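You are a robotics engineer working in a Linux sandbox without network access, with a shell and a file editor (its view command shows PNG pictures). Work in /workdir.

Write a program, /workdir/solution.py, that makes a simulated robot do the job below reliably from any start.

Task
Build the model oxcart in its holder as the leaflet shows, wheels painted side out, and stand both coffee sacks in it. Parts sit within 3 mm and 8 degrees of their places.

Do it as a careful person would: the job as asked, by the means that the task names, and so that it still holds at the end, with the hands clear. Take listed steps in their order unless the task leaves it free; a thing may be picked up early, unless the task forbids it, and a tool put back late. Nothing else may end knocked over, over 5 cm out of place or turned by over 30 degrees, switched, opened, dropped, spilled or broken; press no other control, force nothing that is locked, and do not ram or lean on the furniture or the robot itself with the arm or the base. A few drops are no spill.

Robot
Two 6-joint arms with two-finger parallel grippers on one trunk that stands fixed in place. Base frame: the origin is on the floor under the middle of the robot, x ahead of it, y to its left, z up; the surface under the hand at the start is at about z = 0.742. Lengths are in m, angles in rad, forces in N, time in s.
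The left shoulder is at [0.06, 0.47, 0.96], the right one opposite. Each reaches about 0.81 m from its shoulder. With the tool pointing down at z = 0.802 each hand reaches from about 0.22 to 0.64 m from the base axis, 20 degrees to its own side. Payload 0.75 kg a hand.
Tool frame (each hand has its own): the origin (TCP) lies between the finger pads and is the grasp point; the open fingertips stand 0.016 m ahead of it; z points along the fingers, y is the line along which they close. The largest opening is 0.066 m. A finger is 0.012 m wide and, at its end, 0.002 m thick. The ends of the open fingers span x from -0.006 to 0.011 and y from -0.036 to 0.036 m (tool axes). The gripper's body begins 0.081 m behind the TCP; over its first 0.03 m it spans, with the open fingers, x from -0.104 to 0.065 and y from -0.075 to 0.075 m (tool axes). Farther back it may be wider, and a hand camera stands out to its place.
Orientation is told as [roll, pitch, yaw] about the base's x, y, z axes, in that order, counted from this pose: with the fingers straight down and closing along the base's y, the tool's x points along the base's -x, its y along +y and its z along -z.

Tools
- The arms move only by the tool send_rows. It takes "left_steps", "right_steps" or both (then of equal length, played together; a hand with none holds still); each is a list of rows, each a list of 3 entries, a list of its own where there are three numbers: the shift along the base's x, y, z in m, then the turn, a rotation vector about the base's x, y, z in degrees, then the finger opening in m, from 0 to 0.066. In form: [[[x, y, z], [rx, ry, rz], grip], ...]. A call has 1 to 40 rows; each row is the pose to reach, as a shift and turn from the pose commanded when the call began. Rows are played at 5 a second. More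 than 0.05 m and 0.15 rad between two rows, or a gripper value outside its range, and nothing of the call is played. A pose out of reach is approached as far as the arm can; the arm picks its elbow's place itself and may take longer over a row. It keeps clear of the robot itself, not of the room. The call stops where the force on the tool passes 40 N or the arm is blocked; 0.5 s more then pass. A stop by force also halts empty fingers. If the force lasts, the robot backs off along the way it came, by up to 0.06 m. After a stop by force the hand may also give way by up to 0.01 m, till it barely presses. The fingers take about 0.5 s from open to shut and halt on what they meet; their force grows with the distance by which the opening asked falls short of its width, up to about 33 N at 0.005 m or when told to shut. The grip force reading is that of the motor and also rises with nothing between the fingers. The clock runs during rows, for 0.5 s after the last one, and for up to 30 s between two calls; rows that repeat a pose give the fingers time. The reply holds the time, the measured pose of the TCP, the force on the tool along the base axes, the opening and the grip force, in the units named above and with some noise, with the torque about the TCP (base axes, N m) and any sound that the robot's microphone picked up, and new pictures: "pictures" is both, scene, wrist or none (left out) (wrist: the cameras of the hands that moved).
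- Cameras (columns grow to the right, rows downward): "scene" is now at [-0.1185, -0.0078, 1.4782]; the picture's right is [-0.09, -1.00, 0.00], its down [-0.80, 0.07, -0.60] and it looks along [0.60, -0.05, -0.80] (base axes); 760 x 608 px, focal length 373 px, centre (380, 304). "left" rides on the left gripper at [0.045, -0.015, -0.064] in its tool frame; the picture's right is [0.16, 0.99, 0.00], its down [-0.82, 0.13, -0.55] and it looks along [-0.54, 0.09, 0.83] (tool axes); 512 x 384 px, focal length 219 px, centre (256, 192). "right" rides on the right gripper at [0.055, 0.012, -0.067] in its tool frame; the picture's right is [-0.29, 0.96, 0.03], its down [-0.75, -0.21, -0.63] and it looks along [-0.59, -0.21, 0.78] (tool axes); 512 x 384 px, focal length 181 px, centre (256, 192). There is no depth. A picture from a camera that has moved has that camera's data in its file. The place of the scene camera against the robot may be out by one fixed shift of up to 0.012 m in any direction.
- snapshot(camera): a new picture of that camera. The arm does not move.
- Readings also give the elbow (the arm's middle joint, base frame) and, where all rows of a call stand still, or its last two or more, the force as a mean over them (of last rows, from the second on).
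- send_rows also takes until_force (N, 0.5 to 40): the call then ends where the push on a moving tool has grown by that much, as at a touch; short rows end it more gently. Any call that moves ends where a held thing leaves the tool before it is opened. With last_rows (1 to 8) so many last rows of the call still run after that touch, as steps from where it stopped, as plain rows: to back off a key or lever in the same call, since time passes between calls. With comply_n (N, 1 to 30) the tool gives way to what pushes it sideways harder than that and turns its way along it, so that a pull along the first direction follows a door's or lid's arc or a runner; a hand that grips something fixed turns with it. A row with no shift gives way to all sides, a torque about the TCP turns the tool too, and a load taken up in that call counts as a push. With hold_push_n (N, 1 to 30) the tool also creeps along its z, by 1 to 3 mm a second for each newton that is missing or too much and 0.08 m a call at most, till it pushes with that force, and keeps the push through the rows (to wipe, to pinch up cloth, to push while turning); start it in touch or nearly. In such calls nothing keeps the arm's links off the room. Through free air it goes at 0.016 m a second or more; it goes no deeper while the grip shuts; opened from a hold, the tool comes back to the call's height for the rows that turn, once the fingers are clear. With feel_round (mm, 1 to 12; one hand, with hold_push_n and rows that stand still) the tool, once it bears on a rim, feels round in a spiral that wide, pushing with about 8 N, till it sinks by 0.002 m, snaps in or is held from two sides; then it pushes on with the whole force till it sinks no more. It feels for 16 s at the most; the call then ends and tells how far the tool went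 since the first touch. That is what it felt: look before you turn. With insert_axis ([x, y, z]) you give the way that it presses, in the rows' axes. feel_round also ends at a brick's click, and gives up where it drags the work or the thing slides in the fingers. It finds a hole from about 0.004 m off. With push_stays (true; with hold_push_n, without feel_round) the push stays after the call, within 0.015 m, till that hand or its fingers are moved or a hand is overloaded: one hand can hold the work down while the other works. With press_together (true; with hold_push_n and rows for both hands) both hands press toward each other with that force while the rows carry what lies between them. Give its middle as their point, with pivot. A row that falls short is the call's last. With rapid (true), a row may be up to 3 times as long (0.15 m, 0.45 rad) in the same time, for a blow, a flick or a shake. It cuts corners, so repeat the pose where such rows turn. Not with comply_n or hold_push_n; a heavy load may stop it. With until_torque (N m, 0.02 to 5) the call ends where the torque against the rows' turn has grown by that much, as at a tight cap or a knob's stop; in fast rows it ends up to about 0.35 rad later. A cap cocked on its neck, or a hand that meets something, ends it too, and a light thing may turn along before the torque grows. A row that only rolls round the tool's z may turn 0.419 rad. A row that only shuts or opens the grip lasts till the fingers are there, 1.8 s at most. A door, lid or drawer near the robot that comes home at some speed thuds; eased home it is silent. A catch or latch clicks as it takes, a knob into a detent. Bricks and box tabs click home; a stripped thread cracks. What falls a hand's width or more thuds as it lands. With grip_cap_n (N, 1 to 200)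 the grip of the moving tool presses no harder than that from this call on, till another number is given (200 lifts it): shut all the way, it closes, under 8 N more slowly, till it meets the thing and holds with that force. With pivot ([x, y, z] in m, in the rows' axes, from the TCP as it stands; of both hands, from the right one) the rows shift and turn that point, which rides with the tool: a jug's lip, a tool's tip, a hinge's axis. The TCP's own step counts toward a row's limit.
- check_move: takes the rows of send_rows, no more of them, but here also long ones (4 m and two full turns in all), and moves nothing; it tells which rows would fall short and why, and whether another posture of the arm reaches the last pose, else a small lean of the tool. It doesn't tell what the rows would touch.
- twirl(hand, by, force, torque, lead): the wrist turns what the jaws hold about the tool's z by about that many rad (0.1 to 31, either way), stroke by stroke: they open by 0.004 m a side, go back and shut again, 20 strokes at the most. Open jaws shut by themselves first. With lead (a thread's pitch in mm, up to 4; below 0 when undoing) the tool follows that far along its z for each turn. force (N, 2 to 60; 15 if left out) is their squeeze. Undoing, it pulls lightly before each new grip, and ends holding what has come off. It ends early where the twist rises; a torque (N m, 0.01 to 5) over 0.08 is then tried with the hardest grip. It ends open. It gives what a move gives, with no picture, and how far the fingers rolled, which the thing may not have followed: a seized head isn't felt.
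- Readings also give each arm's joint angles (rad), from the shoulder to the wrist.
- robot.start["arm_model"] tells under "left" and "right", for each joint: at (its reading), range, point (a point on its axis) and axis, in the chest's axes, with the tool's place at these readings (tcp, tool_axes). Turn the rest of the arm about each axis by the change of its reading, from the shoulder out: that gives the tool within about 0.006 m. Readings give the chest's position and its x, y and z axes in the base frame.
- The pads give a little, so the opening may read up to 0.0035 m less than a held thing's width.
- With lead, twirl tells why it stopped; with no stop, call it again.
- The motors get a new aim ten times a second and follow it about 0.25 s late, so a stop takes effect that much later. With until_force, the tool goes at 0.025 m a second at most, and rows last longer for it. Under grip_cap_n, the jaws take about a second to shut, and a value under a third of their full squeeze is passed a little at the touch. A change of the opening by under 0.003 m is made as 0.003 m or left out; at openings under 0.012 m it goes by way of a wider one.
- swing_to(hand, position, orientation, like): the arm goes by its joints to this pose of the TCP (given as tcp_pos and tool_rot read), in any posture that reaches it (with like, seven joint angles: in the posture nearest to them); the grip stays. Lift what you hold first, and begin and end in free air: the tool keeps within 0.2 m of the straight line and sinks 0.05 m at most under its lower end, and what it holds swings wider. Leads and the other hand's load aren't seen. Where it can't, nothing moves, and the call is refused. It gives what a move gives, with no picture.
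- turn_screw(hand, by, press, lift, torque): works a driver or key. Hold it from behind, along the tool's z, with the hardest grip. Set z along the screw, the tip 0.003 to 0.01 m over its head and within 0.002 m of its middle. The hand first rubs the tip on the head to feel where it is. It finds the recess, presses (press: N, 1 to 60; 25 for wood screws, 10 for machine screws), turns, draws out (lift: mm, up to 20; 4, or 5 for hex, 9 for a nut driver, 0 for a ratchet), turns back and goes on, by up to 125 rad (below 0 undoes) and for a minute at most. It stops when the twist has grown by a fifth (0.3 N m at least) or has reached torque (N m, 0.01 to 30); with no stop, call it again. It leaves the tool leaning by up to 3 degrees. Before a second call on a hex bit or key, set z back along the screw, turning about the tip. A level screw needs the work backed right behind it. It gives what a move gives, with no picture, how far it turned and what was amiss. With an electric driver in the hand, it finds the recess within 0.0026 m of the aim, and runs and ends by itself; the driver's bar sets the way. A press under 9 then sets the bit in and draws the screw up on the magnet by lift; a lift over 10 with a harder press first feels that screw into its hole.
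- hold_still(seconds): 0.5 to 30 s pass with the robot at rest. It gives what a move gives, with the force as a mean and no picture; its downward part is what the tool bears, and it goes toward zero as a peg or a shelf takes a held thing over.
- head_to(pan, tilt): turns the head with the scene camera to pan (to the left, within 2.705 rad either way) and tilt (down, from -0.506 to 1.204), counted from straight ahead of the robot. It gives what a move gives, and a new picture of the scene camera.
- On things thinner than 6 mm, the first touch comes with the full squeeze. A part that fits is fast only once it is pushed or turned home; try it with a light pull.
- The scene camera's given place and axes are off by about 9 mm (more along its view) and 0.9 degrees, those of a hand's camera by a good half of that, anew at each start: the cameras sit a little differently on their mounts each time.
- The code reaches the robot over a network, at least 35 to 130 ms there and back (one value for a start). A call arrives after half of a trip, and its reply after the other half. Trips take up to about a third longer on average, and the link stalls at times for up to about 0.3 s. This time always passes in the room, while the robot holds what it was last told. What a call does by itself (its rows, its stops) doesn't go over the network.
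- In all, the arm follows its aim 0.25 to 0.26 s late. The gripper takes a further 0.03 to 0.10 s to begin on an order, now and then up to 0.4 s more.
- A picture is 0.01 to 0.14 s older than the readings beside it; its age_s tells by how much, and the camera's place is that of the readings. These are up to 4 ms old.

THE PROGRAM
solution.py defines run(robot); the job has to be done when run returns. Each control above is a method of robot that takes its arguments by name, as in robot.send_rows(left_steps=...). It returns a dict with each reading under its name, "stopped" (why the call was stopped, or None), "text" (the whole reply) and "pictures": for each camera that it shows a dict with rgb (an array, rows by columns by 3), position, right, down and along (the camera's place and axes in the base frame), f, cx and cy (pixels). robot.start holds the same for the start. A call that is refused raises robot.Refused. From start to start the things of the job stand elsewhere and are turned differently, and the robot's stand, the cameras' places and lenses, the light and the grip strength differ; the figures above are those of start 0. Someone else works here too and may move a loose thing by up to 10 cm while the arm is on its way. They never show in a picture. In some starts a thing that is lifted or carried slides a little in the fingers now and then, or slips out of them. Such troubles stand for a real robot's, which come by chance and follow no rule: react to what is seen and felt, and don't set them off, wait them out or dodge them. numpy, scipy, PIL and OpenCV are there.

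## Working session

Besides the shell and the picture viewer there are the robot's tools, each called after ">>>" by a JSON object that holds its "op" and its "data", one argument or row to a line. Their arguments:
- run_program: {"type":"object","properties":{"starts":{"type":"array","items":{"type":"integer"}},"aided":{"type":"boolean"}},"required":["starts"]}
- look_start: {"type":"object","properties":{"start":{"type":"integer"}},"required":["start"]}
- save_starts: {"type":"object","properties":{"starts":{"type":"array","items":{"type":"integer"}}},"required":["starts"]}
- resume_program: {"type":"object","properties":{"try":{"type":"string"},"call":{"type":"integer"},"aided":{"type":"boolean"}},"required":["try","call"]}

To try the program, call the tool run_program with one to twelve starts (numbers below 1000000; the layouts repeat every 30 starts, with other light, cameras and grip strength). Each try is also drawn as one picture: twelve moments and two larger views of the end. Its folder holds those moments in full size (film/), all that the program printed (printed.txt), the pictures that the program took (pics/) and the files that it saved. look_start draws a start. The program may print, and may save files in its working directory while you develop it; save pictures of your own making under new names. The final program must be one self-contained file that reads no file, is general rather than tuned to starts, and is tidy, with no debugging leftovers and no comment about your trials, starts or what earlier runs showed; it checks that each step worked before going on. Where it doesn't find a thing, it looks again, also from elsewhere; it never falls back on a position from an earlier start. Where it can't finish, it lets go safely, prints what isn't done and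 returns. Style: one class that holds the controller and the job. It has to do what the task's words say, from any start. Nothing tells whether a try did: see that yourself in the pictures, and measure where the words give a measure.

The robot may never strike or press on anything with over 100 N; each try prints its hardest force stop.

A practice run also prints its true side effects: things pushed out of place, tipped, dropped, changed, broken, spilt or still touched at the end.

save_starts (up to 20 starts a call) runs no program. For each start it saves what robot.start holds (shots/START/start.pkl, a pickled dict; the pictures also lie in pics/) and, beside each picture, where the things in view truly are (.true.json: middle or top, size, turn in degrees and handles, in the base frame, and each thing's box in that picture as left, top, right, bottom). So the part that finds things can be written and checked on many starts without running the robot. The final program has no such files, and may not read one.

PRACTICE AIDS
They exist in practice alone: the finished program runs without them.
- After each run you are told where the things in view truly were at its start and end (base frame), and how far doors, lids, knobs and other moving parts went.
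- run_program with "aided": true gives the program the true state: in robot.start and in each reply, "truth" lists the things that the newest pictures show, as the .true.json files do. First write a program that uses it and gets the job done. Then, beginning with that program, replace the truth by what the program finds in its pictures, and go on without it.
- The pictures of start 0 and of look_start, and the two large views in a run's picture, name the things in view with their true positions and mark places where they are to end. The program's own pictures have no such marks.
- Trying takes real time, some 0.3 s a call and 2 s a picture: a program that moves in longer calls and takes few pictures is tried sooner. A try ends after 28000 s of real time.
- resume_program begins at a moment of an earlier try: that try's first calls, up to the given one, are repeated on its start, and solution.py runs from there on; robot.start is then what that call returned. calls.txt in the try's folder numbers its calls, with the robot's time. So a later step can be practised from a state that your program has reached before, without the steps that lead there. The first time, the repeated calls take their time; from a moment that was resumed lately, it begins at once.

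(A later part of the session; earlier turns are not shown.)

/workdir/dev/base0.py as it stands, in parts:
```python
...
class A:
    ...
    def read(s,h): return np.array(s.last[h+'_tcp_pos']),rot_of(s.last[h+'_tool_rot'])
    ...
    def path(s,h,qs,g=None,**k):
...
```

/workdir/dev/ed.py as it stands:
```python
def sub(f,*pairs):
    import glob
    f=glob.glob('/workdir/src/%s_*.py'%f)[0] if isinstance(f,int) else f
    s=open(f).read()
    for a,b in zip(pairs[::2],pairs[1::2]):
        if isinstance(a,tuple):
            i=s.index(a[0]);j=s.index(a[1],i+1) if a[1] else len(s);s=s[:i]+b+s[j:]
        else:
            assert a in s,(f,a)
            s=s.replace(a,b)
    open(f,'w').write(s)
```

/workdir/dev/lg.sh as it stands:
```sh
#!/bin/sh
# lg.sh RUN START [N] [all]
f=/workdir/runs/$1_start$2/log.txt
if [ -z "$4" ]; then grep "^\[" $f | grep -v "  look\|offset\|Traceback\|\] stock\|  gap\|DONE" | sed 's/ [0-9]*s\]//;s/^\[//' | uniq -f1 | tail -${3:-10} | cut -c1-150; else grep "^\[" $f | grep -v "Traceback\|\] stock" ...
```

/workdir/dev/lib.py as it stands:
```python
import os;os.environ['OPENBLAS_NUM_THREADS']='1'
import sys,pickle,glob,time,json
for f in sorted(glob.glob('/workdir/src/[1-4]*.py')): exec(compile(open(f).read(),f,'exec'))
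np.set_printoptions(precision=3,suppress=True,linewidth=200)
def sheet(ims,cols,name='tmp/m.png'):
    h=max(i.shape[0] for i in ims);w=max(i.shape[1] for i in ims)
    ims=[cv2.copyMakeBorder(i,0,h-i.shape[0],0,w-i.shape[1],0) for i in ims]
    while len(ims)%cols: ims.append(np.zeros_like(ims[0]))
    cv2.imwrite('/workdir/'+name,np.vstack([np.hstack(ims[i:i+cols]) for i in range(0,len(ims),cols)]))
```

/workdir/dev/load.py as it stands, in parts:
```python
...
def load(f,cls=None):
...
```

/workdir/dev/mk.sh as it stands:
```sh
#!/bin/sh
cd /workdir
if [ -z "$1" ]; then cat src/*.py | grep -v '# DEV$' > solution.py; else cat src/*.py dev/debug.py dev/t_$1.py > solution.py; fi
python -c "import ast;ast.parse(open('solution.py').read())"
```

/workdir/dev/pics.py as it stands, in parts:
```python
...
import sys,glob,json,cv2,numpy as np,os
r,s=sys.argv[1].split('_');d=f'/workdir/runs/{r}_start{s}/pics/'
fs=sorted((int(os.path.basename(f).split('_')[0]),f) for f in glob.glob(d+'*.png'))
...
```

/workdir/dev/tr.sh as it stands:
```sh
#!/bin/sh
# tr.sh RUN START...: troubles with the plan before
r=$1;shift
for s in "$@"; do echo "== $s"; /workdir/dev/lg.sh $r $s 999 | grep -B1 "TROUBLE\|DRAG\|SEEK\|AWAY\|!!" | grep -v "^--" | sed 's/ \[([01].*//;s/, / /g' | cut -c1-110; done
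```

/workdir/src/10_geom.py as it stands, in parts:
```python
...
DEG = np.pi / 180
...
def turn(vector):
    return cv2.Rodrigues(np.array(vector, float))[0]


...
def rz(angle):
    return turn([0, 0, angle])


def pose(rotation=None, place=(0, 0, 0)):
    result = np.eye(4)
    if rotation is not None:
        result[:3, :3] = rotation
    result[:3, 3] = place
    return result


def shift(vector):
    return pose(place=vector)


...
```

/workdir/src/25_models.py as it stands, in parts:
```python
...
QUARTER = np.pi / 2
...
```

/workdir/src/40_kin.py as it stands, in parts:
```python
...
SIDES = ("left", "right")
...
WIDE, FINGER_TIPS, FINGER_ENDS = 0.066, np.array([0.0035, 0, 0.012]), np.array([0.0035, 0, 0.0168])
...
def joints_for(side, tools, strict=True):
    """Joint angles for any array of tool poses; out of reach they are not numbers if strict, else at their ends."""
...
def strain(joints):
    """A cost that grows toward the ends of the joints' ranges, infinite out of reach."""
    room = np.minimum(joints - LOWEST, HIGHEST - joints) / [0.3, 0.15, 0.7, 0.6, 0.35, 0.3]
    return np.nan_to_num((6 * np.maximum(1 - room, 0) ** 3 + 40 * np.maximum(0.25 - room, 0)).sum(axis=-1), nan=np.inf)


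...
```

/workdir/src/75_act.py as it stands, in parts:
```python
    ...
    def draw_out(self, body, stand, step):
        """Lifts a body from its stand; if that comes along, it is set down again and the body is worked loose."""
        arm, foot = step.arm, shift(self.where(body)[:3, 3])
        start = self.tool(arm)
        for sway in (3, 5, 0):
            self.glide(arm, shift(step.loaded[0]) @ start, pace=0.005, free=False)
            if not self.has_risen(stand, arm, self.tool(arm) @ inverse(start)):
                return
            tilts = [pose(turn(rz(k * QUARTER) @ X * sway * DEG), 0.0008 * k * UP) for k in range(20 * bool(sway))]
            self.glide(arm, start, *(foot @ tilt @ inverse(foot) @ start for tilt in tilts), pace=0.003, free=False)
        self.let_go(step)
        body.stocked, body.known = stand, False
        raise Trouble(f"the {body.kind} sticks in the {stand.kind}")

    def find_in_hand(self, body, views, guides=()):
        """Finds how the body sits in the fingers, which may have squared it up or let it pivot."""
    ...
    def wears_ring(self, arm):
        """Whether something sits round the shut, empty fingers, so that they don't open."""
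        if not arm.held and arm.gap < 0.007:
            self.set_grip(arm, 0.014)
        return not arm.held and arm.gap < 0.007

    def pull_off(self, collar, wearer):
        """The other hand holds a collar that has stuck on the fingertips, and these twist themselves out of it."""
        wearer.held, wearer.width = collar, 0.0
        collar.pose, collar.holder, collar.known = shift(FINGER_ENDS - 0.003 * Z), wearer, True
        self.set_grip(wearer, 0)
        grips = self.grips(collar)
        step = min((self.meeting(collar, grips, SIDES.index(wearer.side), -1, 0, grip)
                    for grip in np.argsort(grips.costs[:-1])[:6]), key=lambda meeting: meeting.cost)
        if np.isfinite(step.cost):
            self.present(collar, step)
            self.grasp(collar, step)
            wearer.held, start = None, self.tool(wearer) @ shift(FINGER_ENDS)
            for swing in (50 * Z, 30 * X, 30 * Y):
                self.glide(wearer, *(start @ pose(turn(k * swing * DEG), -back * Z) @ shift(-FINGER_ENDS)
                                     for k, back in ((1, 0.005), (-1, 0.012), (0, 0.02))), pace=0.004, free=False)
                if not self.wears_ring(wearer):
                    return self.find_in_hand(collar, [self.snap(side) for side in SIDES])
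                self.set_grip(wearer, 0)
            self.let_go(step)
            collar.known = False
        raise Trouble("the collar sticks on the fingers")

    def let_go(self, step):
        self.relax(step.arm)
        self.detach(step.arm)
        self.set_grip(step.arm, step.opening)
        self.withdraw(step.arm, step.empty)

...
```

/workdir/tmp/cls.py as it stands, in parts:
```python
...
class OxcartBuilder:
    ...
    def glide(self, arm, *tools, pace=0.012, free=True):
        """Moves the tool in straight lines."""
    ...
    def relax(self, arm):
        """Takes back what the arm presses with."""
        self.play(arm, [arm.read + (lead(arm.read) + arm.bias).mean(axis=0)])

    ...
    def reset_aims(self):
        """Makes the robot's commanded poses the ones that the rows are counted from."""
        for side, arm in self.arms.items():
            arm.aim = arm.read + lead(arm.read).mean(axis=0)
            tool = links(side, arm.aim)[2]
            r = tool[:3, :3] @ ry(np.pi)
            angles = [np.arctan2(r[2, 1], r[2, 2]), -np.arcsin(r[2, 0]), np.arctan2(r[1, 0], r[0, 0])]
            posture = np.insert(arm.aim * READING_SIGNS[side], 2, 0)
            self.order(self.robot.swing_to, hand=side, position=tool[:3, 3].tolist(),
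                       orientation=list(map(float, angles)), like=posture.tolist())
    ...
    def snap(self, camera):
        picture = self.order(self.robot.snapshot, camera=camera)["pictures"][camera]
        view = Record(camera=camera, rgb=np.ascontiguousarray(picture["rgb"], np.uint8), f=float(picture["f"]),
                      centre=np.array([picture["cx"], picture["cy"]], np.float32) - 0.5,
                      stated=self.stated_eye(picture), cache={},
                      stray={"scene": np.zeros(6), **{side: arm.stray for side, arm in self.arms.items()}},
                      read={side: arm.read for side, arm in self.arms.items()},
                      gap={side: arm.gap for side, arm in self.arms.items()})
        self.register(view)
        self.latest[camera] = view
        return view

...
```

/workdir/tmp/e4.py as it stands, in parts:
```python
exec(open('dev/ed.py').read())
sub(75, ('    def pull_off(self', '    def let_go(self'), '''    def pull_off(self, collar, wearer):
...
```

```bash
cd /workdir && cat > tmp/e5.py <<'EOF'
exec(open('dev/ed.py').read())
sub(75, ('            for swing in (50 * Z', '            self.let_go(step)\n            collar.known'), '''            swings = [pose(turn(12 * DEG * (rz(k * QUARTER) @ X + (-1) ** k * Z)), -0.004 * k * Z) for k in range(16)]
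            tools = start @ np.array(swings) @ shift(-FINGER_ENDS)
            with contextlib.suppress(Trouble):
                self.glide(wearer, *tools[np.isfinite(strain(joints_for(wearer.side, tools)))], free=False)
            if not self.wears_ring(wearer):
                return self.find_in_hand(collar, [self.snap(side) for side in SIDES])
            self.relax(wearer)
''')
EOF
python tmp/e5.py; dev/mk.sh ring
```

```text
(no output)
```

>>> {"op": "resume_program", "data": {
  "try": "030_start230",
  "call": 127,
  "aided": true
}}

```text
start 230: the program ran to its end; ended at 502 s after 62 calls; force stops 0; side effects: none; picture: runs/034_start230/film.png
truly, at the start (base frame, m): painted wheel middle [0.323, 0.132, 0.746], turned -117.0 degrees; axle collar middle [0.59, -0.025, 0.739], turned 136.0 degrees; painted wheel middle [0.308, -0.17, 0.746], turned 4.0 degrees; grooved post middle [0.498, 0.427, 0.784], turned 109.0 degrees; grooved post middle [0.513, 0.383, 0.784], turned 109.0 degrees; grooved post middle [0.529, 0.339, 0.784], turned 109.0 degrees; grooved post middle [0.544, 0.296, 0.784], turned 114.0 degrees; linchpin middle [0.48, 0.177, 0.74], turned 168.0 degrees; linchpin middle [0.54, 0.078, 0.74], turned -174.0 degrees; side board middle [0.498, -0.205, 0.769], turned 19.0 degrees; side board middle [0.521, -0.275, 0.769], turned 19.0 degrees; end board middle [0.509, -0.24, 0.769], turned -161.0 degrees; end board middle [0.533, -0.31, 0.769], turned -161.0 degrees; ox yoke middle [0.34, 0.394, 0.745], turned -148.0 degrees; little coffee sack middle [0.328, -0.284, 0.768], turned 10.0 degrees; little coffee sack middle [0.493, -0.459, 0.768], turned -90.0 degrees
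truly, at the end (base frame, m): 
Setback: the collar sticks on the fingers.
co~* Not done: wheel, wheel, collar, collar, pin, pin, post, post, post, post, side board, side board, end board, end board, yoke, pin, sack, sack.
calls 182 clock 502 real 192 wait 186 cpu 7
```

```bash
cd /workdir && cut -c1-200 runs/034_start230/log.txt | tail -n +5; cut -c1-190 runs/034_start230/moves.txt | grep False
```

```text
[141 397s]   look coll 0.96/0.66 rC69:1.0 rC0:0.0 lC150:0.9 lC0:0.0 rC69:1.0 rC0:0.0 d [0.1, 0.0, -0.2, 0.1, -0.4, 1.0] w [0.2, -0.3, -0.2]
[142 399s]   gap 19.3 of 20.1
[147 410s] SEEK collar False ([391.7, 102.0, 916.3], [0.0, 1.0, -0.1]) [(0.96, 234)]
[147 410s] TROUBLE the collar sticks on the fingers
[149 418s]   gap 0.8 of 0.0
[157 444s]   look coll 0.93/0.57 lC119:1.0 lC154:0.8 lC100:1.0 lC209:0.9 rC67:0.8 rC216:0.6 d [-0.2, -0.1, 0.5, 0.6, -0.0, 0.2] w [0.6, -0.4, -0.7]
[161 451s]   look coll 0.94/0.55 lC126:1.0 lC234:0.9 rC69:0.9 rC216:0.6 d [0.0, -0.0, 0.4, 0.8, 4.0, -0.3] w [0.1, 0.6, 0.1]
[164 453s]   look coll 0.92/0.53 rC68:0.9 rC217:0.6 lC139:0.9 lC200:0.8 rC68:0.9 rC217:0.6 d [-0.1, -0.1, 0.4, 0.1, 0.6, -0.2] w [0.2, 0.2, 0.3]
[167 456s]   look coll 0.91/0.53 rC69:0.9 rC216:0.6 lC150:0.9 lC81:0.6 rC69:1.0 rC216:0.6 d [0.0, 0.0, -0.2, 0.4, -0.3, -0.6] w [0.1, -0.2, -0.1]
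[168 458s]   gap 19.1 of 20.1
[173 476s]   look coll 0.84/0.58 lC107:0.7 lC85:0.8 rC95:1.0 rC270:0.7 d [-0.0, 0.0, 0.1, -0.1, 0.4, 0.3] w [-0.2, -0.5, -0.2]
[173 476s] SEEK collar True ([3.1, -0.2, 16.9], [0.3, -0.0, -0.9]) [(0.8, 213), (0.83, 192), (0.78, 213), (0.83, 192), (0.54, 184), (0.77, 176), (0.51, 185), (0.67, 223), (0.58, 182)]
[173 476s] PLAN 2 collar aside lL19>pL22>fL-68 [457.4, -94.3, 916.6]
[176 488s]   look coll 0.88/0.54 lC102:0.9 lC0:0.0 d [-0.5, 0.0, -0.0, -1.1, -4.3, -0.3] w [0.5, 0.0, -0.1]
[181 497s] DONE collar
147 l - 0.008 False go [4.2, 38.8, -8.7] err [0.5, -1.6, 0.5] q [-4.6, -1.9, 0.0, -7.9, -5.1, 1.4] lag [6.4, -5.1, 1.2, 7.0, 7.6, -1.8] 111111
170 r - 0.012 False go [12.6, -57.3, -14.7] err [0.2, 0.3, -0.0] q [0.1, -1.7, -1.2, -4.0, -3.6, 0.1] lag [-2.8, -6.7, -13.4, 3.5, 4.8, 0.4] 010010
178 l col 0.003 False go [-1.5, 0.2, -10.7] err [1.8, -0.7, 4.7] q [1.1, -10.1, -4.9, 3.0, 12.6, -7.2] lag [0.2, 5.5, -8.0, -6.9, -15.6, 7.5] 110001
181 l - 0.008 False go [12.8, 1.4, 37.9] err [0.6, -0.6, -1.4] q [-0.6, 2.2, 1.0, -1.7, -8.5, 1.6] lag [1.7, -29.5, -13.9, 1.9, 8.8, -3.6] 100110
```

```bash
cd /workdir && sed -n '/def pull_off/,/def let_go/p' src/75_act.py; dev/mk.sh job; df -h . | tail -1; du -sh runs
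```

```text
    def pull_off(self, collar, wearer):
        """The other hand holds a collar that has stuck on the fingertips, and these twist themselves out of it."""
        wearer.held, wearer.width = collar, 0.0
        collar.pose, collar.holder, collar.known = shift(FINGER_ENDS - 0.003 * Z), wearer, True
        self.set_grip(wearer, 0)
        grips = self.grips(collar)
        step = min((self.meeting(collar, grips, SIDES.index(wearer.side), -1, 0, grip)
                    for grip in np.argsort(grips.costs[:-1])[:6]), key=lambda meeting: meeting.cost)
        if np.isfinite(step.cost):
            self.present(collar, step)
            self.grasp(collar, step)
            wearer.held, start = None, self.tool(wearer) @ shift(FINGER_ENDS)
            swings = [pose(turn(12 * DEG * (rz(k * QUARTER) @ X + (-1) ** k * Z)), -0.004 * k * Z) for k in range(16)]
            tools = start @ np.array(swings) @ shift(-FINGER_ENDS)
            with contextlib.suppress(Trouble):
                self.glide(wearer, *tools[np.isfinite(strain(joints_for(wearer.side, tools)))], free=False)
            if not self.wears_ring(wearer):
                return self.find_in_hand(collar, [self.snap(side) for side in SIDES])
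            self.relax(wearer)
            self.let_go(step)
            collar.known = False
        raise Trouble("the collar sticks on the fingers")

    def let_go(self, step):
/dev/vda        252G   19G   63G  24% /
17G	runs
```

>>> {"op": "run_program", "data": {
  "starts": [240,243,244,246,250,254,261,264],
  "aided": true
}}

```text
start 240: the program ran to its end; ended at 1777 s after 950 calls; force stops 0; side effects: none; picture: runs/035_start240/film.png
truly, at the start (base frame, m): painted wheel middle [0.421, 0.246, 0.755], turned -83.0 degrees; axle collar middle [0.341, -0.005, 0.747], turned 93.0 degrees; painted wheel middle [0.375, -0.153, 0.755], turned 58.0 degrees; axle collar middle [0.516, -0.429, 0.747], turned -105.0 degrees; grooved post middle [0.61, 0.361, 0.797], turned 108.0 degrees; grooved post middle [0.626, 0.312, 0.797], turned 110.0 degrees; grooved post middle [0.642, 0.263, 0.797], turned -164.0 degrees; grooved post middle [0.658, 0.214, 0.797], turned 14.0 degrees; linchpin middle [0.37, 0.351, 0.749], turned -84.0 degrees; linchpin middle [0.31, 0.362, 0.749], turned 145.0 degrees; linchpin middle [0.37, 0.029, 0.748], turned -76.0 degrees; side board middle [0.538, -0.175, 0.78], turned 175.0 degrees; side board middle [0.531, -0.258, 0.78], turned 175.0 degrees; end board middle [0.534, -0.216, 0.78], turned 175.0 degrees; end board middle [0.528, -0.299, 0.78], turned 175.0 degrees; ox yoke middle [0.366, 0.09, 0.754], turned -174.0 degrees
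truly, at the end (base frame, m): painted wheel middle [0.541, 0.048, 0.803], turned -179.0 degrees; axle collar middle [0.54, 0.066, 0.803], turned -179.0 degrees; painted wheel middle [0.542, -0.089, 0.803], turned 1.0 degrees; axle collar middle [0.542, -0.107, 0.803], turned 2.0 degrees; grooved post middle [0.603, 0.019, 0.858], turned -178.0 degrees; grooved post middle [0.48, -0.061, 0.858], turned 0.0 degrees; grooved post middle [0.604, -0.059, 0.858], turned 90.0 degrees; grooved post middle [0.479, 0.018, 0.858], turned -87.0 degrees; linchpin middle [0.353, -0.022, 0.822], turned 1.0 degrees; linchpin middle [0.54, 0.077, 0.807], turned 17.0 degrees; linchpin middle [0.543, -0.119, 0.807], turned 7.0 degrees; side board middle [0.542, -0.06, 0.86], turned -179.0 degrees; side board middle [0.541, 0.019, 0.86], turned -179.0 degrees; end board middle [0.603, -0.02, 0.86], turned -90.0 degrees; end board middle [0.48, -0.021, 0.86], turned -90.0 degrees; ox yoke middle [0.353, -0.023, 0.82], turned -89.0 degrees
co~ pi~ wh wh co co pi pi po po po po si si en en yo pi sa sa The oxcart is built.
calls 950 clock 1777 real 2145 wait 1557 cpu 262

start 243: the program ran to its end; ended at 1819 s after 966 calls; force stops 0; side effects: none; picture: runs/035_start243/film.png
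truly, at the start (base frame, m): painted wheel middle [0.334, 0.049, 0.754], turned 8.0 degrees; axle collar middle [0.497, 0.118, 0.746], turned 115.0 degrees; painted wheel middle [0.433, -0.301, 0.754], turned -174.0 degrees; axle collar middle [0.412, -0.492, 0.746], turned -44.0 degrees; grooved post middle [0.605, 0.317, 0.796], turned 98.0 degrees; grooved post middle [0.612, 0.265, 0.796], turned 98.0 degrees; grooved post middle [0.62, 0.213, 0.796], turned -83.0 degrees; grooved post middle [0.628, 0.161, 0.796], turned 94.0 degrees; linchpin middle [0.463, 0.199, 0.747], turned -23.0 degrees; linchpin middle [0.481, 0.044, 0.747], turned -67.0 degrees; linchpin middle [0.395, -0.163, 0.747], turned -34.0 degrees; side board middle [0.553, -0.211, 0.779], turned -163.0 degrees; side board middle [0.577, -0.291, 0.779], turned -163.0 degrees; end board middle [0.565, -0.251, 0.779], turned -163.0 degrees; end board middle [0.589, -0.332, 0.779], turned -163.0 degrees; ox yoke middle [0.324, 0.228, 0.752], turned -102.0 degrees
truly, at the end (base frame, m): painted wheel middle [0.493, 0.015, 0.802], turned 5.0 degrees; axle collar middle [0.49, 0.033, 0.802], turned 7.0 degrees; painted wheel middle [0.509, -0.124, 0.802], turned -174.0 degrees; axle collar middle [0.511, -0.142, 0.802], turned -173.0 degrees; grooved post middle [0.434, -0.022, 0.858], turned -80.0 degrees; grooved post middle [0.569, -0.087, 0.858], turned 97.0 degrees; grooved post middle [0.559, -0.007, 0.858], turned -173.0 degrees; grooved post middle [0.443, -0.102, 0.858], turned 4.0 degrees; linchpin middle [0.489, 0.044, 0.806], turned -8.0 degrees; linchpin middle [0.311, -0.078, 0.822], turned 53.0 degrees; linchpin middle [0.513, -0.153, 0.806], turned 147.0 degrees; side board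 middle [0.497, -0.014, 0.86], turned -173.0 degrees; side board middle [0.506, -0.094, 0.86], turned -173.0 degrees; end board middle [0.439, -0.063, 0.86], turned -83.0 degrees; end board middle [0.564, -0.048, 0.86], turned -84.0 degrees; ox yoke middle [0.311, -0.078, 0.82], turned 97.0 degrees
co~ pi~ pi~ wh wh co co pi pi po po po po si si en en yo pi sa sa The oxcart is built.
calls 966 clock 1819 real 2260 wait 1642 cpu 278

start 244: the program ran to its end; ended at 1709 s after 913 calls; force stops 0; side effects: none; picture: runs/035_start244/film.png
truly, at the start (base frame, m): painted wheel middle [0.3, 0.124, 0.747], turned -79.0 degrees; axle collar middle [0.384, -0.147, 0.74], turned -104.0 degrees; painted wheel middle [0.402, -0.27, 0.747], turned -81.0 degrees; axle collar middle [0.425, -0.398, 0.74], turned -173.0 degrees; grooved post middle [0.522, 0.31, 0.787], turned 55.0 degrees; grooved post middle [0.494, 0.27, 0.787], turned 55.0 degrees; grooved post middle [0.466, 0.23, 0.787], turned 55.0 degrees; grooved post middle [0.438, 0.19, 0.787], turned -120.0 degrees; linchpin middle [0.525, 0.111, 0.741], turned 151.0 degrees; linchpin middle [0.328, 0.349, 0.741], turned -48.0 degrees; linchpin middle [0.39, 0.041, 0.741], turned -31.0 degrees; side board middle [0.504, -0.198, 0.771], turned 28.0 degrees; side board middle [0.541, -0.267, 0.771], turned 28.0 degrees; end board middle [0.522, -0.233, 0.771], turned -152.0 degrees; end board middle [0.559, -0.302, 0.771], turned -152.0 degrees; ox yoke middle [0.278, 0.21, 0.746], turned -158.0 degrees
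truly, at the end (base frame, m): painted wheel middle [0.476, 0.007, 0.793], turned -173.0 degrees; axle collar middle [0.474, 0.023, 0.793], turned -173.0 degrees; painted wheel middle [0.49, -0.122, 0.793], turned 7.0 degrees; axle collar middle [0.492, -0.139, 0.793], turned -174.0 degrees; grooved post middle [0.429, -0.101, 0.845], turned 4.0 degrees; grooved post middle [0.546, -0.088, 0.845], turned 96.0 degrees; grooved post middle [0.538, -0.014, 0.845], turned -173.0 degrees; grooved post middle [0.421, -0.027, 0.845], turned -81.0 degrees; linchpin middle [0.472, 0.034, 0.796], turned 79.0 degrees; linchpin middle [0.306, -0.078, 0.811], turned -11.0 degrees; linchpin middle [0.494, -0.149, 0.796], turned 171.0 degrees; side board middle [0.487, -0.095, 0.846], turned -174.0 degrees; side board middle [0.479, -0.02, 0.846], turned 6.0 degrees; end board middle [0.425, -0.064, 0.846], turned -83.0 degrees; end board middle [0.542, -0.052, 0.846], turned -83.0 degrees; ox yoke middle [0.307, -0.077, 0.809], turned -84.0 degrees
co~ pi~ wh (drag)wh co co pi pi po po po po si si en en yo pi sa sa The oxcart is built.
calls 913 clock 1708 real 2171 wait 1565 cpu 269

start 246: the program ran to its end; ended at 1904 s after 987 calls; force stops 0; side effects: none; picture: runs/035_start246/film.png
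truly, at the start (base frame, m): painted wheel middle [0.329, 0.129, 0.759], turned -29.0 degrees; axle collar middle [0.35, -0.014, 0.751], turned -153.0 degrees; painted wheel middle [0.456, -0.193, 0.759], turned 4.0 degrees; axle collar middle [0.407, -0.021, 0.751], turned -162.0 degrees; grooved post middle [0.525, 0.287, 0.801], turned 177.0 degrees; grooved post middle [0.518, 0.236, 0.801], turned 81.0 degrees; grooved post middle [0.51, 0.185, 0.801], turned 81.0 degrees; grooved post middle [0.502, 0.135, 0.801], turned 85.0 degrees; linchpin middle [0.562, 0.046, 0.753], turned -20.0 degrees; linchpin middle [0.259, 0.236, 0.753], turned -60.0 degrees; linchpin middle [0.634, 0.076, 0.753], turned -35.0 degrees; side board middle [0.482, -0.327, 0.784], turned -165.0 degrees; side board middle [0.503, -0.407, 0.784], turned -165.0 degrees; end board middle [0.492, -0.367, 0.784], turned -165.0 degrees; end board middle [0.513, -0.447, 0.784], turned -165.0 degrees; ox yoke middle [0.332, 0.344, 0.758], turned 89.0 degrees
truly, at the end (base frame, m): painted wheel middle [0.508, -0.003, 0.807], turned -174.0 degrees; axle collar middle [0.525, -0.156, 0.807], turned -172.0 degrees; painted wheel middle [0.523, -0.138, 0.807], turned -173.0 degrees; axle collar middle [0.506, 0.014, 0.807], turned -174.0 degrees; grooved post middle [0.572, -0.025, 0.861], turned -173.0 degrees; grooved post middle [0.45, -0.039, 0.861], turned -83.0 degrees; grooved post middle [0.581, -0.103, 0.861], turned 96.0 degrees; grooved post middle [0.458, -0.116, 0.861], turned 5.0 degrees; linchpin middle [0.526, -0.167, 0.81], turned 151.0 degrees; side board middle [0.512, -0.032, 0.863], turned 7.0 degrees; side board middle [0.52, -0.109, 0.863], turned 6.0 degrees;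 end board middle [0.455, -0.077, 0.863], turned 96.0 degrees; end board middle [0.577, -0.065, 0.863], turned -84.0 degrees; ox yoke middle [0.329, -0.092, 0.824], turned -84.0 degrees; little coffee sack middle [0.541, -0.069, 0.871], turned 63.0 degrees; little coffee sack middle [0.49, -0.073, 0.871], turned 14.0 degrees
co~ pi~ pi~ wh wh co co pi pi po po po po si si Setback: the end board isn't in its place.
en* FAILED en en yo pi sa sa The oxcart is built.
calls 987 clock 1904 real 2330 wait 1709 cpu 283

start 250: the program ran to its end; ended at 2479 s after 1226 calls; force stops 0; side effects: none; picture: runs/035_start250/film.png
truly, at the start (base frame, m): painted wheel middle [0.33, 0.141, 0.744], turned 3.0 degrees; axle collar middle [0.568, 0.09, 0.736], turned 1.0 degrees; painted wheel middle [0.343, -0.156, 0.744], turned 120.0 degrees; axle collar middle [0.592, -0.06, 0.736], turned -95.0 degrees; grooved post middle [0.548, 0.367, 0.783], turned 77.0 degrees; grooved post middle [0.537, 0.32, 0.783], turned 77.0 degrees; grooved post middle [0.525, 0.273, 0.783], turned 77.0 degrees; grooved post middle [0.514, 0.225, 0.783], turned 77.0 degrees; linchpin middle [0.723, 0.257, 0.738], turned 167.0 degrees; linchpin middle [0.234, 0.096, 0.738], turned 89.0 degrees; linchpin middle [0.676, 0.158, 0.738], turned -167.0 degrees; side board middle [0.485, -0.179, 0.767], turned -1.0 degrees; side board middle [0.483, -0.257, 0.767], turned -1.0 degrees; end board middle [0.484, -0.218, 0.767], turned 179.0 degrees; end board middle [0.483, -0.296, 0.767], turned 179.0 degrees; ox yoke middle [0.364, 0.383, 0.743], turned 97.0 degrees
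truly, at the end (base frame, m): painted wheel middle [0.481, 0.093, 0.789], turned 178.0 degrees; painted wheel middle [0.478, -0.036, 0.789], turned -1.0 degrees; axle collar middle [0.477, -0.052, 0.789], turned 178.0 degrees; grooved post middle [0.539, 0.064, 0.841], turned 177.0 degrees; grooved post middle [0.537, -0.011, 0.841], turned 88.0 degrees; grooved post middle [0.422, 0.067, 0.841], turned -89.0 degrees; grooved post middle [0.42, -0.007, 0.841], turned -3.0 degrees; linchpin middle [0.476, -0.064, 0.792], turned 108.0 degrees; side board middle [0.478, -0.008, 0.842], turned -2.0 degrees; side board middle [0.48, 0.066, 0.842], turned -2.0 degrees; end board middle [0.538, 0.026, 0.842], turned -92.0 degrees; end board middle [0.422, 0.031, 0.842], turned 88.0 degrees; ox yoke middle [0.302, 0.034, 0.805], turned 88.0 degrees; little coffee sack middle [0.455, 0.03, 0.849], turned 66.0 degrees; little coffee sack middle [0.506, 0.029, 0.849], turned -156.0 degrees; post block middle [0.502, 0.303, 0.745], turned -103.0 degrees
co~ co~ wh wh co co pi pi po po po po si si en en Setback: the yoke doesn't go in.
Setback: the arm is held back.
yo** pi Setback: the fingers missed the sack.
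Setback: the fingers missed the sack.
Setback: the fingers missed the sack.
sa*** FAILED Setback: the fingers missed the sack.
Setback: the arm is held back.
sa** sa The oxcart is built.
calls 1226 clock 2479 real 2847 wait 2125 cpu 377

start 254: the program ran to its end; ended at 2999 s after 1334 calls; force stops 0; side effects: none; picture: runs/035_start254/film.png
truly, at the start (base frame, m): painted wheel middle [0.351, 0.146, 0.756], turned -23.0 degrees; axle collar middle [0.371, -0.068, 0.748], turned -160.0 degrees; painted wheel middle [0.376, -0.211, 0.756], turned -69.0 degrees; axle collar middle [0.332, -0.003, 0.748], turned 64.0 degrees; grooved post middle [0.548, 0.345, 0.8], turned 89.0 degrees; grooved post middle [0.547, 0.291, 0.8], turned 89.0 degrees; grooved post middle [0.546, 0.237, 0.8], turned 89.0 degrees; grooved post middle [0.545, 0.184, 0.8], turned 89.0 degrees; linchpin middle [0.657, 0.305, 0.75], turned 119.0 degrees; linchpin middle [0.365, 0.269, 0.75], turned 130.0 degrees; linchpin middle [0.626, 0.117, 0.75], turned 76.0 degrees; side board middle [0.518, -0.16, 0.782], turned -163.0 degrees; side board middle [0.543, -0.243, 0.782], turned -163.0 degrees; end board middle [0.53, -0.201, 0.782], turned -163.0 degrees; end board middle [0.556, -0.284, 0.782], turned -163.0 degrees; ox yoke middle [0.319, 0.379, 0.755], turned -111.0 degrees
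truly, at the end (base frame, m): painted wheel middle [0.536, 0.082, 0.806], turned -179.0 degrees; axle collar middle [0.538, -0.079, 0.806], turned -179.0 degrees; painted wheel middle [0.538, -0.061, 0.806], turned -179.0 degrees; axle collar middle [0.536, 0.1, 0.806], turned 1.0 degrees; grooved post middle [0.603, -0.029, 0.863], turned 90.0 degrees; grooved post middle [0.601, 0.053, 0.863], turned 178.0 degrees; grooved post middle [0.471, 0.051, 0.863], turned -89.0 degrees; grooved post middle [0.471, -0.032, 0.863], turned 1.0 degrees; linchpin middle [0.539, -0.091, 0.81], turned 132.0 degrees; linchpin middle [0.535, 0.112, 0.81], turned 64.0 degrees; linchpin middle [0.491, 0.093, 0.749], turned -101.0 degrees; side board middle [0.535, 0.052, 0.865], turned -179.0 degrees; side board middle [0.535, -0.024, 0.891], turned 0.0 degrees; end board middle [0.53, -0.202, 0.782], turned -163.0 degrees; end board middle [0.556, -0.284, 0.782], turned -163.0 degrees; ox yoke middle [0.295, 0.453, 0.755], turned -112.0 degrees
co~ co~ pi~ wh wh co co Setback: the pin isn't in its place.
pi* FAILED pi pi po po po po Setback: the side board isn't in its place.
si* FAILED (press)si Setback: the side board isn't in its place.
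si* FAILED Setback: the side board is lost.
Setback: the side board is lost.
Setback: the side board is lost.
si*** FAILED Setback: the side board is lost.
Setback: the side board is lost.
Setback: the side board is lost.
si*** FAILED Not done: side board, end board, end board, yoke, pin, sack, sack.
calls 1334 clock 2999 real 3308 wait 2296 cpu 666

start 261: the program ran to its end; ended at 2278 s after 933 calls; force stops 0; side effects: none; picture: runs/035_start261/film.png
truly, at the start (base frame, m): painted wheel middle [0.381, 0.138, 0.752], turned -78.0 degrees; axle collar middle [0.308, 0.001, 0.744], turned -121.0 degrees; painted wheel middle [0.304, -0.322, 0.752], turned -26.0 degrees; axle collar middle [0.355, -0.146, 0.744], turned -41.0 degrees; grooved post middle [0.585, 0.29, 0.791], turned -66.0 degrees; grooved post middle [0.6, 0.244, 0.791], turned 20.0 degrees; grooved post middle [0.616, 0.199, 0.791], turned 103.0 degrees; grooved post middle [0.631, 0.153, 0.791], turned 109.0 degrees; linchpin middle [0.391, -0.026, 0.754], turned -97.0 degrees; linchpin middle [0.434, 0.328, 0.746], turned -133.0 degrees; linchpin middle [0.312, 0.278, 0.746], turned -65.0 degrees; side board middle [0.51, -0.233, 0.775], turned 10.0 degrees; side board middle [0.523, -0.309, 0.775], turned 10.0 degrees; end board middle [0.516, -0.271, 0.775], turned -170.0 degrees; end board middle [0.529, -0.347, 0.775], turned -170.0 degrees; ox yoke middle [0.468, 0.398, 0.751], turned -178.0 degrees
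truly, at the end (base frame, m): painted wheel middle [0.514, 0.006, 0.797], turned 178.0 degrees; axle collar middle [0.395, 0.276, 0.744], turned -115.0 degrees; painted wheel middle [0.38, -0.225, 0.774], turned -31.0 degrees; axle collar middle [0.355, -0.146, 0.744], turned -41.0 degrees; grooved post middle [0.585, 0.29, 0.791], turned -66.0 degrees; grooved post middle [0.6, 0.244, 0.791], turned 20.0 degrees; grooved post middle [0.616, 0.199, 0.791], turned 103.0 degrees; grooved post middle [0.631, 0.153, 0.791], turned 109.0 degrees; linchpin middle [0.434, 0.328, 0.746], turned -133.0 degrees; linchpin middle [0.312, 0.278, 0.746], turned -65.0 degrees; side board middle [0.511, -0.233, 0.775], turned 9.0 degrees; side board middle [0.523, -0.309, 0.775], turned 10.0 degrees; end board middle [0.516, -0.271, 0.775], turned -170.0 degrees; end board middle [0.529, -0.347, 0.775], turned -170.0 degrees; ox yoke middle [0.468, 0.398, 0.751], turned -178.0 degrees; little coffee sack middle [0.441, -0.258, 0.765], turned 63.0 degrees
co~ pi~ wh Setback: stopped in row 18 (right hand): the held thing left the tool; the commanded pose is now the measured one.
Setback: the wheel is lost.
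Setback: the wheel is lost.
wh*** FAILED Setback: the wheel is lost.
Setback: the wheel is lost.
Setback: the wheel is lost.
wh*** FAILED Setback: the wheel is lost.
Setback: the wheel is lost.
Setback: the wheel is lost.
wh*** FAILED Not done: wheel, collar, collar, pin, pin, post, post, post, post, side board, side board, end board, end board, yoke, pin, sack, sack.
calls 933 clock 2278 real 2292 wait 1510 cpu 447

start 264: the program ran to its end; ended at 1871 s after 999 calls; force stops 0; side effects: none; picture: runs/035_start264/film.png
truly, at the start (base frame, m): painted wheel middle [0.367, 0.135, 0.756], turned -155.0 degrees; axle collar middle [0.482, -0.15, 0.749], turned -121.0 degrees; painted wheel middle [0.328, -0.223, 0.756], turned -124.0 degrees; axle collar middle [0.449, -0.184, 0.749], turned 78.0 degrees; grooved post middle [0.583, -0.278, 0.798], turned 57.0 degrees; grooved post middle [0.555, -0.321, 0.798], turned 57.0 degrees; grooved post middle [0.527, -0.364, 0.798], turned 57.0 degrees; grooved post middle [0.499, -0.406, 0.798], turned 57.0 degrees; linchpin middle [0.372, 0.269, 0.75], turned -159.0 degrees; linchpin middle [0.523, 0.051, 0.75], turned 112.0 degrees; linchpin middle [0.356, -0.093, 0.758], turned -98.0 degrees; side board middle [0.646, 0.197, 0.781], turned 172.0 degrees; side board middle [0.634, 0.116, 0.781], turned 172.0 degrees; end board middle [0.64, 0.157, 0.781], turned 172.0 degrees; end board middle [0.629, 0.076, 0.781], turned 172.0 degrees; ox yoke middle [0.401, 0.28, 0.755], turned -82.0 degrees
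truly, at the end (base frame, m): painted wheel middle [0.526, -0.017, 0.804], turned 175.0 degrees; axle collar middle [0.528, 0.001, 0.804], turned 175.0 degrees; painted wheel middle [0.514, -0.152, 0.804], turned 176.0 degrees; axle collar middle [0.512, -0.17, 0.804], turned -5.0 degrees; grooved post middle [0.585, -0.051, 0.858], turned 176.0 degrees; grooved post middle [0.578, -0.129, 0.858], turned 84.0 degrees; grooved post middle [0.463, -0.04, 0.858], turned -95.0 degrees; grooved post middle [0.456, -0.118, 0.858], turned -7.0 degrees; linchpin middle [0.335, -0.068, 0.823], turned -20.0 degrees; linchpin middle [0.529, 0.012, 0.807], turned 25.0 degrees; linchpin middle [0.511, -0.181, 0.807], turned 176.0 degrees; side board middle [0.517, -0.123, 0.86], turned -4.0 degrees; side board middle [0.525, -0.046, 0.86], turned 174.0 degrees; end board middle [0.582, -0.091, 0.86], turned 85.0 degrees; end board middle [0.46, -0.078, 0.86], turned 84.0 degrees; ox yoke middle [0.335, -0.068, 0.821], turned 85.0 degrees
co~ co~ pi~ pi~ wh Setback: the wheel isn't where it was.
wh* co co pi pi po po po po si si en en yo pi sa sa The oxcart is built.
calls 999 clock 1871 real 2362 wait 1688 cpu 303
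```

```bash
cd /workdir && dev/tr.sh 035 254 261 250 246 2>&1 | cut -c1-260; sed -n '/^def show_looks/,$p' dev/load.py; grep -n "^def " dev/load.py dev/lib.py
```

```text
== 254
426   sag 0.07
447 TROUBLE the pin isn't in its place
447 FAILED pin
462 SEEK pin True ([489.0 95.9 750.7] [1.0 -0.2 0.0])
751 PLAN 10 side board  fR-62d12 [502.6 -157.2 780.1]
789 TROUBLE the side board isn't in its place
789 FAILED side board
803 SEEK side board True ([534.0 54.6 846.7] [-0.0 0.0 1.0])
885 PLAN 11 side board  fL-55 [416.3 -72.0 828.5]
920 TROUBLE the side board isn't in its place
920 FAILED side board
995 SEEK side board False ([391.3 -684.7 747.6] [-0.0 1.0 0.0])
995 REVIEW
1016 SEEK side board False ([521.2 -241.2 756.2] [0.1 0.1 1.0])
1016 TROUBLE the side board is lost
1083 SEEK side board False ([503.4 -682.8 747.2] [-0.0 1.0 0.0])
1083 TROUBLE the side board is lost
1089 SEEK side board False ([538.7 -238.9 754.6] [0.0 0.0 1.0])
1089 TROUBLE the side board is lost
1089 FAILED side board
1156 SEEK side board False ([578.0 -682.1 746.4] [-0.0 1.0 0.0])
1156 REVIEW
1177 SEEK side board False ([542.0 -252.2 755.4] [0.0 0.0 1.0])
1177 TROUBLE the side board is lost
1245 SEEK side board False ([634.2 -682.1 749.5] [-0.0 1.0 -0.0])
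1245 TROUBLE the side board is lost
1251 SEEK side board False ([539.2 -238.8 755.2] [0.0 -0.0 1.0])
1251 TROUBLE the side board is lost
1251 FAILED side board
1318 SEEK side board False ([450.5 -685.0 747.0] [-0.0 1.0 0.0])
== 261
155 PLAN 1 wheel  fR-46 [304.7 -322.5 769.8]
156 !! send_rows stopped in row 18 (right hand): the held thing left the tool; the commanded pose is now the m
158 TROUBLE stopped in row 18 (right hand): the held thing left the tool; the commanded pose is now the measur
243 SEEK wheel False ([402.3 -186.2 883.5] [0.2 -0.9 0.4])
243 TROUBLE the wheel is lost
319 SEEK wheel False ([140.2 -381.7 860.4] [0.0 0.0 -1.0])
319 TROUBLE the wheel is lost
319 FAILED wheel
387 SEEK wheel False ([140.2 -381.7 860.4] [0.0 0.0 -1.0])
455 SEEK wheel False ([140.2 -381.7 860.4] [0.0 0.0 -1.0])
455 TROUBLE the wheel is lost
522 SEEK wheel False ([165.5 -368.4 859.6] [0.0 -0.0 -1.0])
522 TROUBLE the wheel is lost
590 SEEK wheel False ([156.8 -390.2 859.6] [0.0 -0.0 -1.0])
590 TROUBLE the wheel is lost
590 FAILED wheel
657 SEEK wheel False ([157.7 -409.2 858.9] [0.0 -0.0 -1.0])
726 SEEK wheel False ([142.7 -376.1 860.2] [0.0 0.0 -1.0])
726 TROUBLE the wheel is lost
794 SEEK wheel False ([142.7 -376.1 860.2] [0.0 0.0 -1.0])
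794 TROUBLE the wheel is lost
862 SEEK wheel False ([142.7 -376.1 860.2] [0.0 0.0 -1.0])
862 TROUBLE the wheel is lost
862 FAILED wheel
930 SEEK wheel False ([143.6 -431.0 859.9] [0.0 0.0 -1.0])
== 250
743 PLAN 14 yoke  fL5 [353.1 386.6 766.5]
825 TROUBLE the yoke doesn't go in
828 PLAN 14 yoke  fL10 [294.2 36.8 844.6]
878 TROUBLE the arm is held back
962 PLAN 16 sack  pR33>fR33 [334.5 -328.1 732.5]
989 TROUBLE the fingers missed the sack
989 PLAN 16 sack  pR33>fR33 [333.2 -329.3 731.7]
1015 TROUBLE the fingers missed the sack
1015 PLAN 16 sack  pR33>fR33 [334.9 -329.8 731.8]
1041 TROUBLE the fingers missed the sack
1041 FAILED sack
1048 SEEK sack True ([333.9 -329.6 732.7] [0.0 0.0 1.0])
1048 PLAN 16 sack  pR33>fR33 [453.9 -373.1 732.3]
1074 TROUBLE the fingers missed the sack
1074 PLAN 16 sack  pR33>fR33 [453.5 -374.2 732.5]
1080 TROUBLE the arm is held back
== 246
627 PLAN 12 end board  fR43d24 [512.1 -445.4 789.5]
663 TROUBLE the end board isn't in its place
664 FAILED end board
678 SEEK end board True ([573.9 -62.6 844.9] [-0.0 0.1 1.0])
def show_looks(r,calls,half=None,size=380,cols=4,last=2,refit=True,plain=False):
    ims=[]
    for c in calls:
        b,body,views,doubt,guides=looked(r,c)
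        if refit:
            try: b.look(body,views,doubt,guides)
            except Trouble: pass
        for v in views[-last:]:
            c0=apply(inverse(v.eye),b.middle(body));p=project(v,c0);h=(half or body.shape.radius*1.5)*MM*v.f/max(c0[2],.03);k=size/(2*h);M=np.array([[k,0,-k*(p[0]-h)],[0,k,-k*(p[1]-h)]])
            im=cv2.warpAffine(v.rgb[...,::-1],M,(size,size),flags=cv2.INTER_CUBIC);im=np.uint8(255*(im/255)**.7)
            for x,col in [] if plain else [(body,(0,255,0)),(b.cart,(255,255,0))]+[(g,(255,0,255)) for g in guides]:
                for q in visible_edges(v,x.shape,inverse(v.eye)@b.solid(x)[1],b.sight(v,x).screens).pixel: cv2.circle(im,tuple(np.rint(M@np.r_[q,1]).astype(int)),1,col,-1)
            cv2.putText(im,f'{v.call}{v.camera[0]}',(3,14),0,.5,(255,255,255));ims.append(im)
    ims+=[0*ims[0]]*(-len(ims)%cols);cv2.imwrite('/workdir/tmp/m.png',np.vstack([np.hstack(ims[i:i+cols]) for i in range(0,len(ims),cols)]))
dev/load.py:7:def surveys():
dev/load.py:11:def load(f,cls=None):
dev/load.py:20:def truth_of(b,kind,frame):
dev/load.py:24:def draw(b,v,bodies=None,k=2,crop=None):
dev/load.py:30:def stocked_load(n,cls=None):
dev/load.py:36:def closeup(b,v,bodies,size=400,half=None,plain=False):
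dev/load.py:46:def records(f):
dev/load.py:51:def revive(st,cls=None):
dev/load.py:63:def rundir(r): return r if r.startswith('/') or r.startswith('tmp') else '/workdir/runs/'+r.replace('_','_start')
dev/load.py:64:def ckpt(r,call,cls=None):
dev/load.py:66:def layout(n,cls=None):
dev/load.py:72:def fatten(b,r,views):
dev/load.py:76:def looked(r,call,cls=None):
dev/load.py:80:def topview(b,k=0.9,extra=()):
dev/load.py:91:def show_looks(r,calls,half=None,size=380,cols=4,last=2,refit=True,plain=False):
dev/lib.py:5:def sheet(ims,cols,name='tmp/m.png'):
```

```bash
cd /workdir && sed -n 60,90p dev/load.py; dev/lg.sh 035 254 885 922 | cut -c1-170 | uniq; cat > dev/at.py <<'EOF'
# at.py RUN_START x y z half call...: crops round a point from the harness's pictures
import sys,glob,json,cv2,numpy as np,os
r,s=sys.argv[1].split('_');d=f'/workdir/runs/{r}_start{s}/';P=np.array(list(map(float,sys.argv[2:5])))/1e3;half=float(sys.argv[5])/1e3
fs=sorted((int(os.path.basename(f).split('_')[0]),f) for f in glob.glob(d+'pics/*.png'))[3:]
calls=[int(l.split()[0]) for l in open(d+'calls.txt') if 'snapshot' in l];T=[]
for c,(n,f) in zip(calls,fs):
    if int(sys.argv[6])<=c<=int(sys.argv[7]):
        j=json.load(open(f[:-3]+'json'));q=np.array([j['right'],j['down'],j['along']])@(P-j['position']);p=q[:2]/q[2]*j['f']+[j['cx'],j['cy']];h=half*j['f']/max(q[2],.03);k=160/h
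        im=cv2.warpAffine(cv2.imread(f),np.array([[k,0,-k*(p[0]-h)],[0,k,-k*(p[1]-h)]]),(320,320),flags=cv2.INTER_CUBIC);im=np.uint8(255*(im/255)**.75);cv2.putText(im,f"{c}{f.split('_')[-1][0]}",(3,14),0,.5,(255,255,255),1);T.append(im)
while len(T)%4: T.append(T[0]*0)
cv2.imwrite('/workdir/tmp/m.png',np.vstack([np.hstack(T[i:i+4]) for i in range(0,len(T),4)]))
EOF
python dev/at.py 035_254 535 -26 880 90 890 935
```

```text
            g=getattr(x,k)
            if g: setattr(x,k,[t for t in LEAFLET if t.kind==g.kind and np.allclose(t.place,g.place,atol=3)][0])
    return b
def rundir(r): return r if r.startswith('/') or r.startswith('tmp') else '/workdir/runs/'+r.replace('_','_start')
def ckpt(r,call,cls=None):
    return revive([st for n,st in records(rundir(r)+'/ckpt.pkl') if n<=call][-1],cls)
def layout(n,cls=None):
    fs=sorted(f for f in glob.glob('/workdir/runs/*/stock.pkl') if int(f.split('start')[1].split('/')[0])%30==n and f>'/workdir/runs/019' and '019_start16' not in f)
    if fs: return revive(next(records(fs[-1]))[0],cls)
    b=stocked_load(n,cls)[0];del b.latest
    for x in b.bodies: x.stocked={'post':b.block,'side board':b.rack,'end board':b.rack}.get(x.kind)
    return revive(vars(b),cls)
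def fatten(b,r,views):
    for v in views:
        v.rgb=np.ascontiguousarray(cv2.imread(rundir(r)+'/v/%d.png'%v.call));v.cache={};b.register(v)
    return views
def looked(r,call,cls=None):
    for n,st,body,views,doubt,guides in records(rundir(r)+'/looks.pkl'):
        if n>=call: break
    b=revive(st,cls);return b,body,fatten(b,r,views),doubt,guides
def topview(b,k=0.9,extra=()):
    im=np.full((int(700*k),int(1000*k),3),255,np.uint8)
    P=lambda p:np.int32(np.c_[(0.5-p[:,1])*1e3*k,(0.8-p[:,0])*1e3*k])
    for sh,m in sorted(b.scenery(),key=lambda s:s[0] is SHAPES['cart']):
        for pts,paint in sh.solids:
            h=cv2.convexHull(P(apply(m,pts)));c=COLOURS[paint][::-1]
            cv2.polylines(im,[h],True,c,1) if sh.radius>85 else cv2.fillPoly(im,[h],c)
    for sh,m in extra:
        for pts,paint in sh.solids: cv2.polylines(im,[cv2.convexHull(P(apply(m,pts)))],True,(0,200,0),1)
    for s in SHOULDERS.values(): cv2.circle(im,tuple(P(s[None])[0]),int(600*k),(200,200,200),1)
    return im
885 look side 0.85/0.49 lS247:0.9 lC112:0.9 rS133:0.8 rC139:0.9 d [0.0 -0.0 0.0 0.0 0.0 -0.1] w [-0.3 0.1 0.6]
885 PLAN 11 side board  fL-55 [416.3 -72.0 828.5]
893 look side 0.73/0.45 rP212:0.6 rC163:0.9 lS247:0.7 lP107:0.9 lP0:0.0 lC23:1.0 d [-0.0 0.0 0.1 -0.0 -0.0 -0.1] w [-0.5 -0.9 0.3]
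896 look side 0.71/0.39 lP0:0.0 lC30:1.0 rS300:0.7 rP116:0.7 rP197:0.6 rC159:0.9 d [-0.1 -0.1 0.3 0.1 0.0 0.0] w [0.3 -0.2 -0.1]
897 offset [40.9 4.4 0.9]
899 look side 0.43/0.25 lP0:0.0 lC42:0.9 rS235:0.6 rP88:0.7 rP171:0.3 rC156:0.9 d [0.0 0.0 0.0 0.0 0.0 0.0] w [0.0 0.0 0.0]
899 offset [40.9 4.4 0.9]
905 offset [43.4 2.0 0.8]
905 look side 0.38/0.20 lS163:0.5 lC57:0.8 rS223:0.3 rC164:0.8 d [0.0 0.0 0.0 0.0 0.0 0.0] w [0.0 0.0 0.0]
905 offset [-2.2 0.6 9.7]
920 look side 0.46/0.23 rS99:0.5 rC262:0.9 rS182:0.4 rC170:0.9 lS252:0.3 lC101:0.8 d [-9.2 1.4 -0.1 0.2 6.8 -1.7] w [-9.2 1.4 -0.1]
920 offset [-1.1 10.9 10.4]
920 TROUBLE the side board isn't in its place
920 FAILED side board
```

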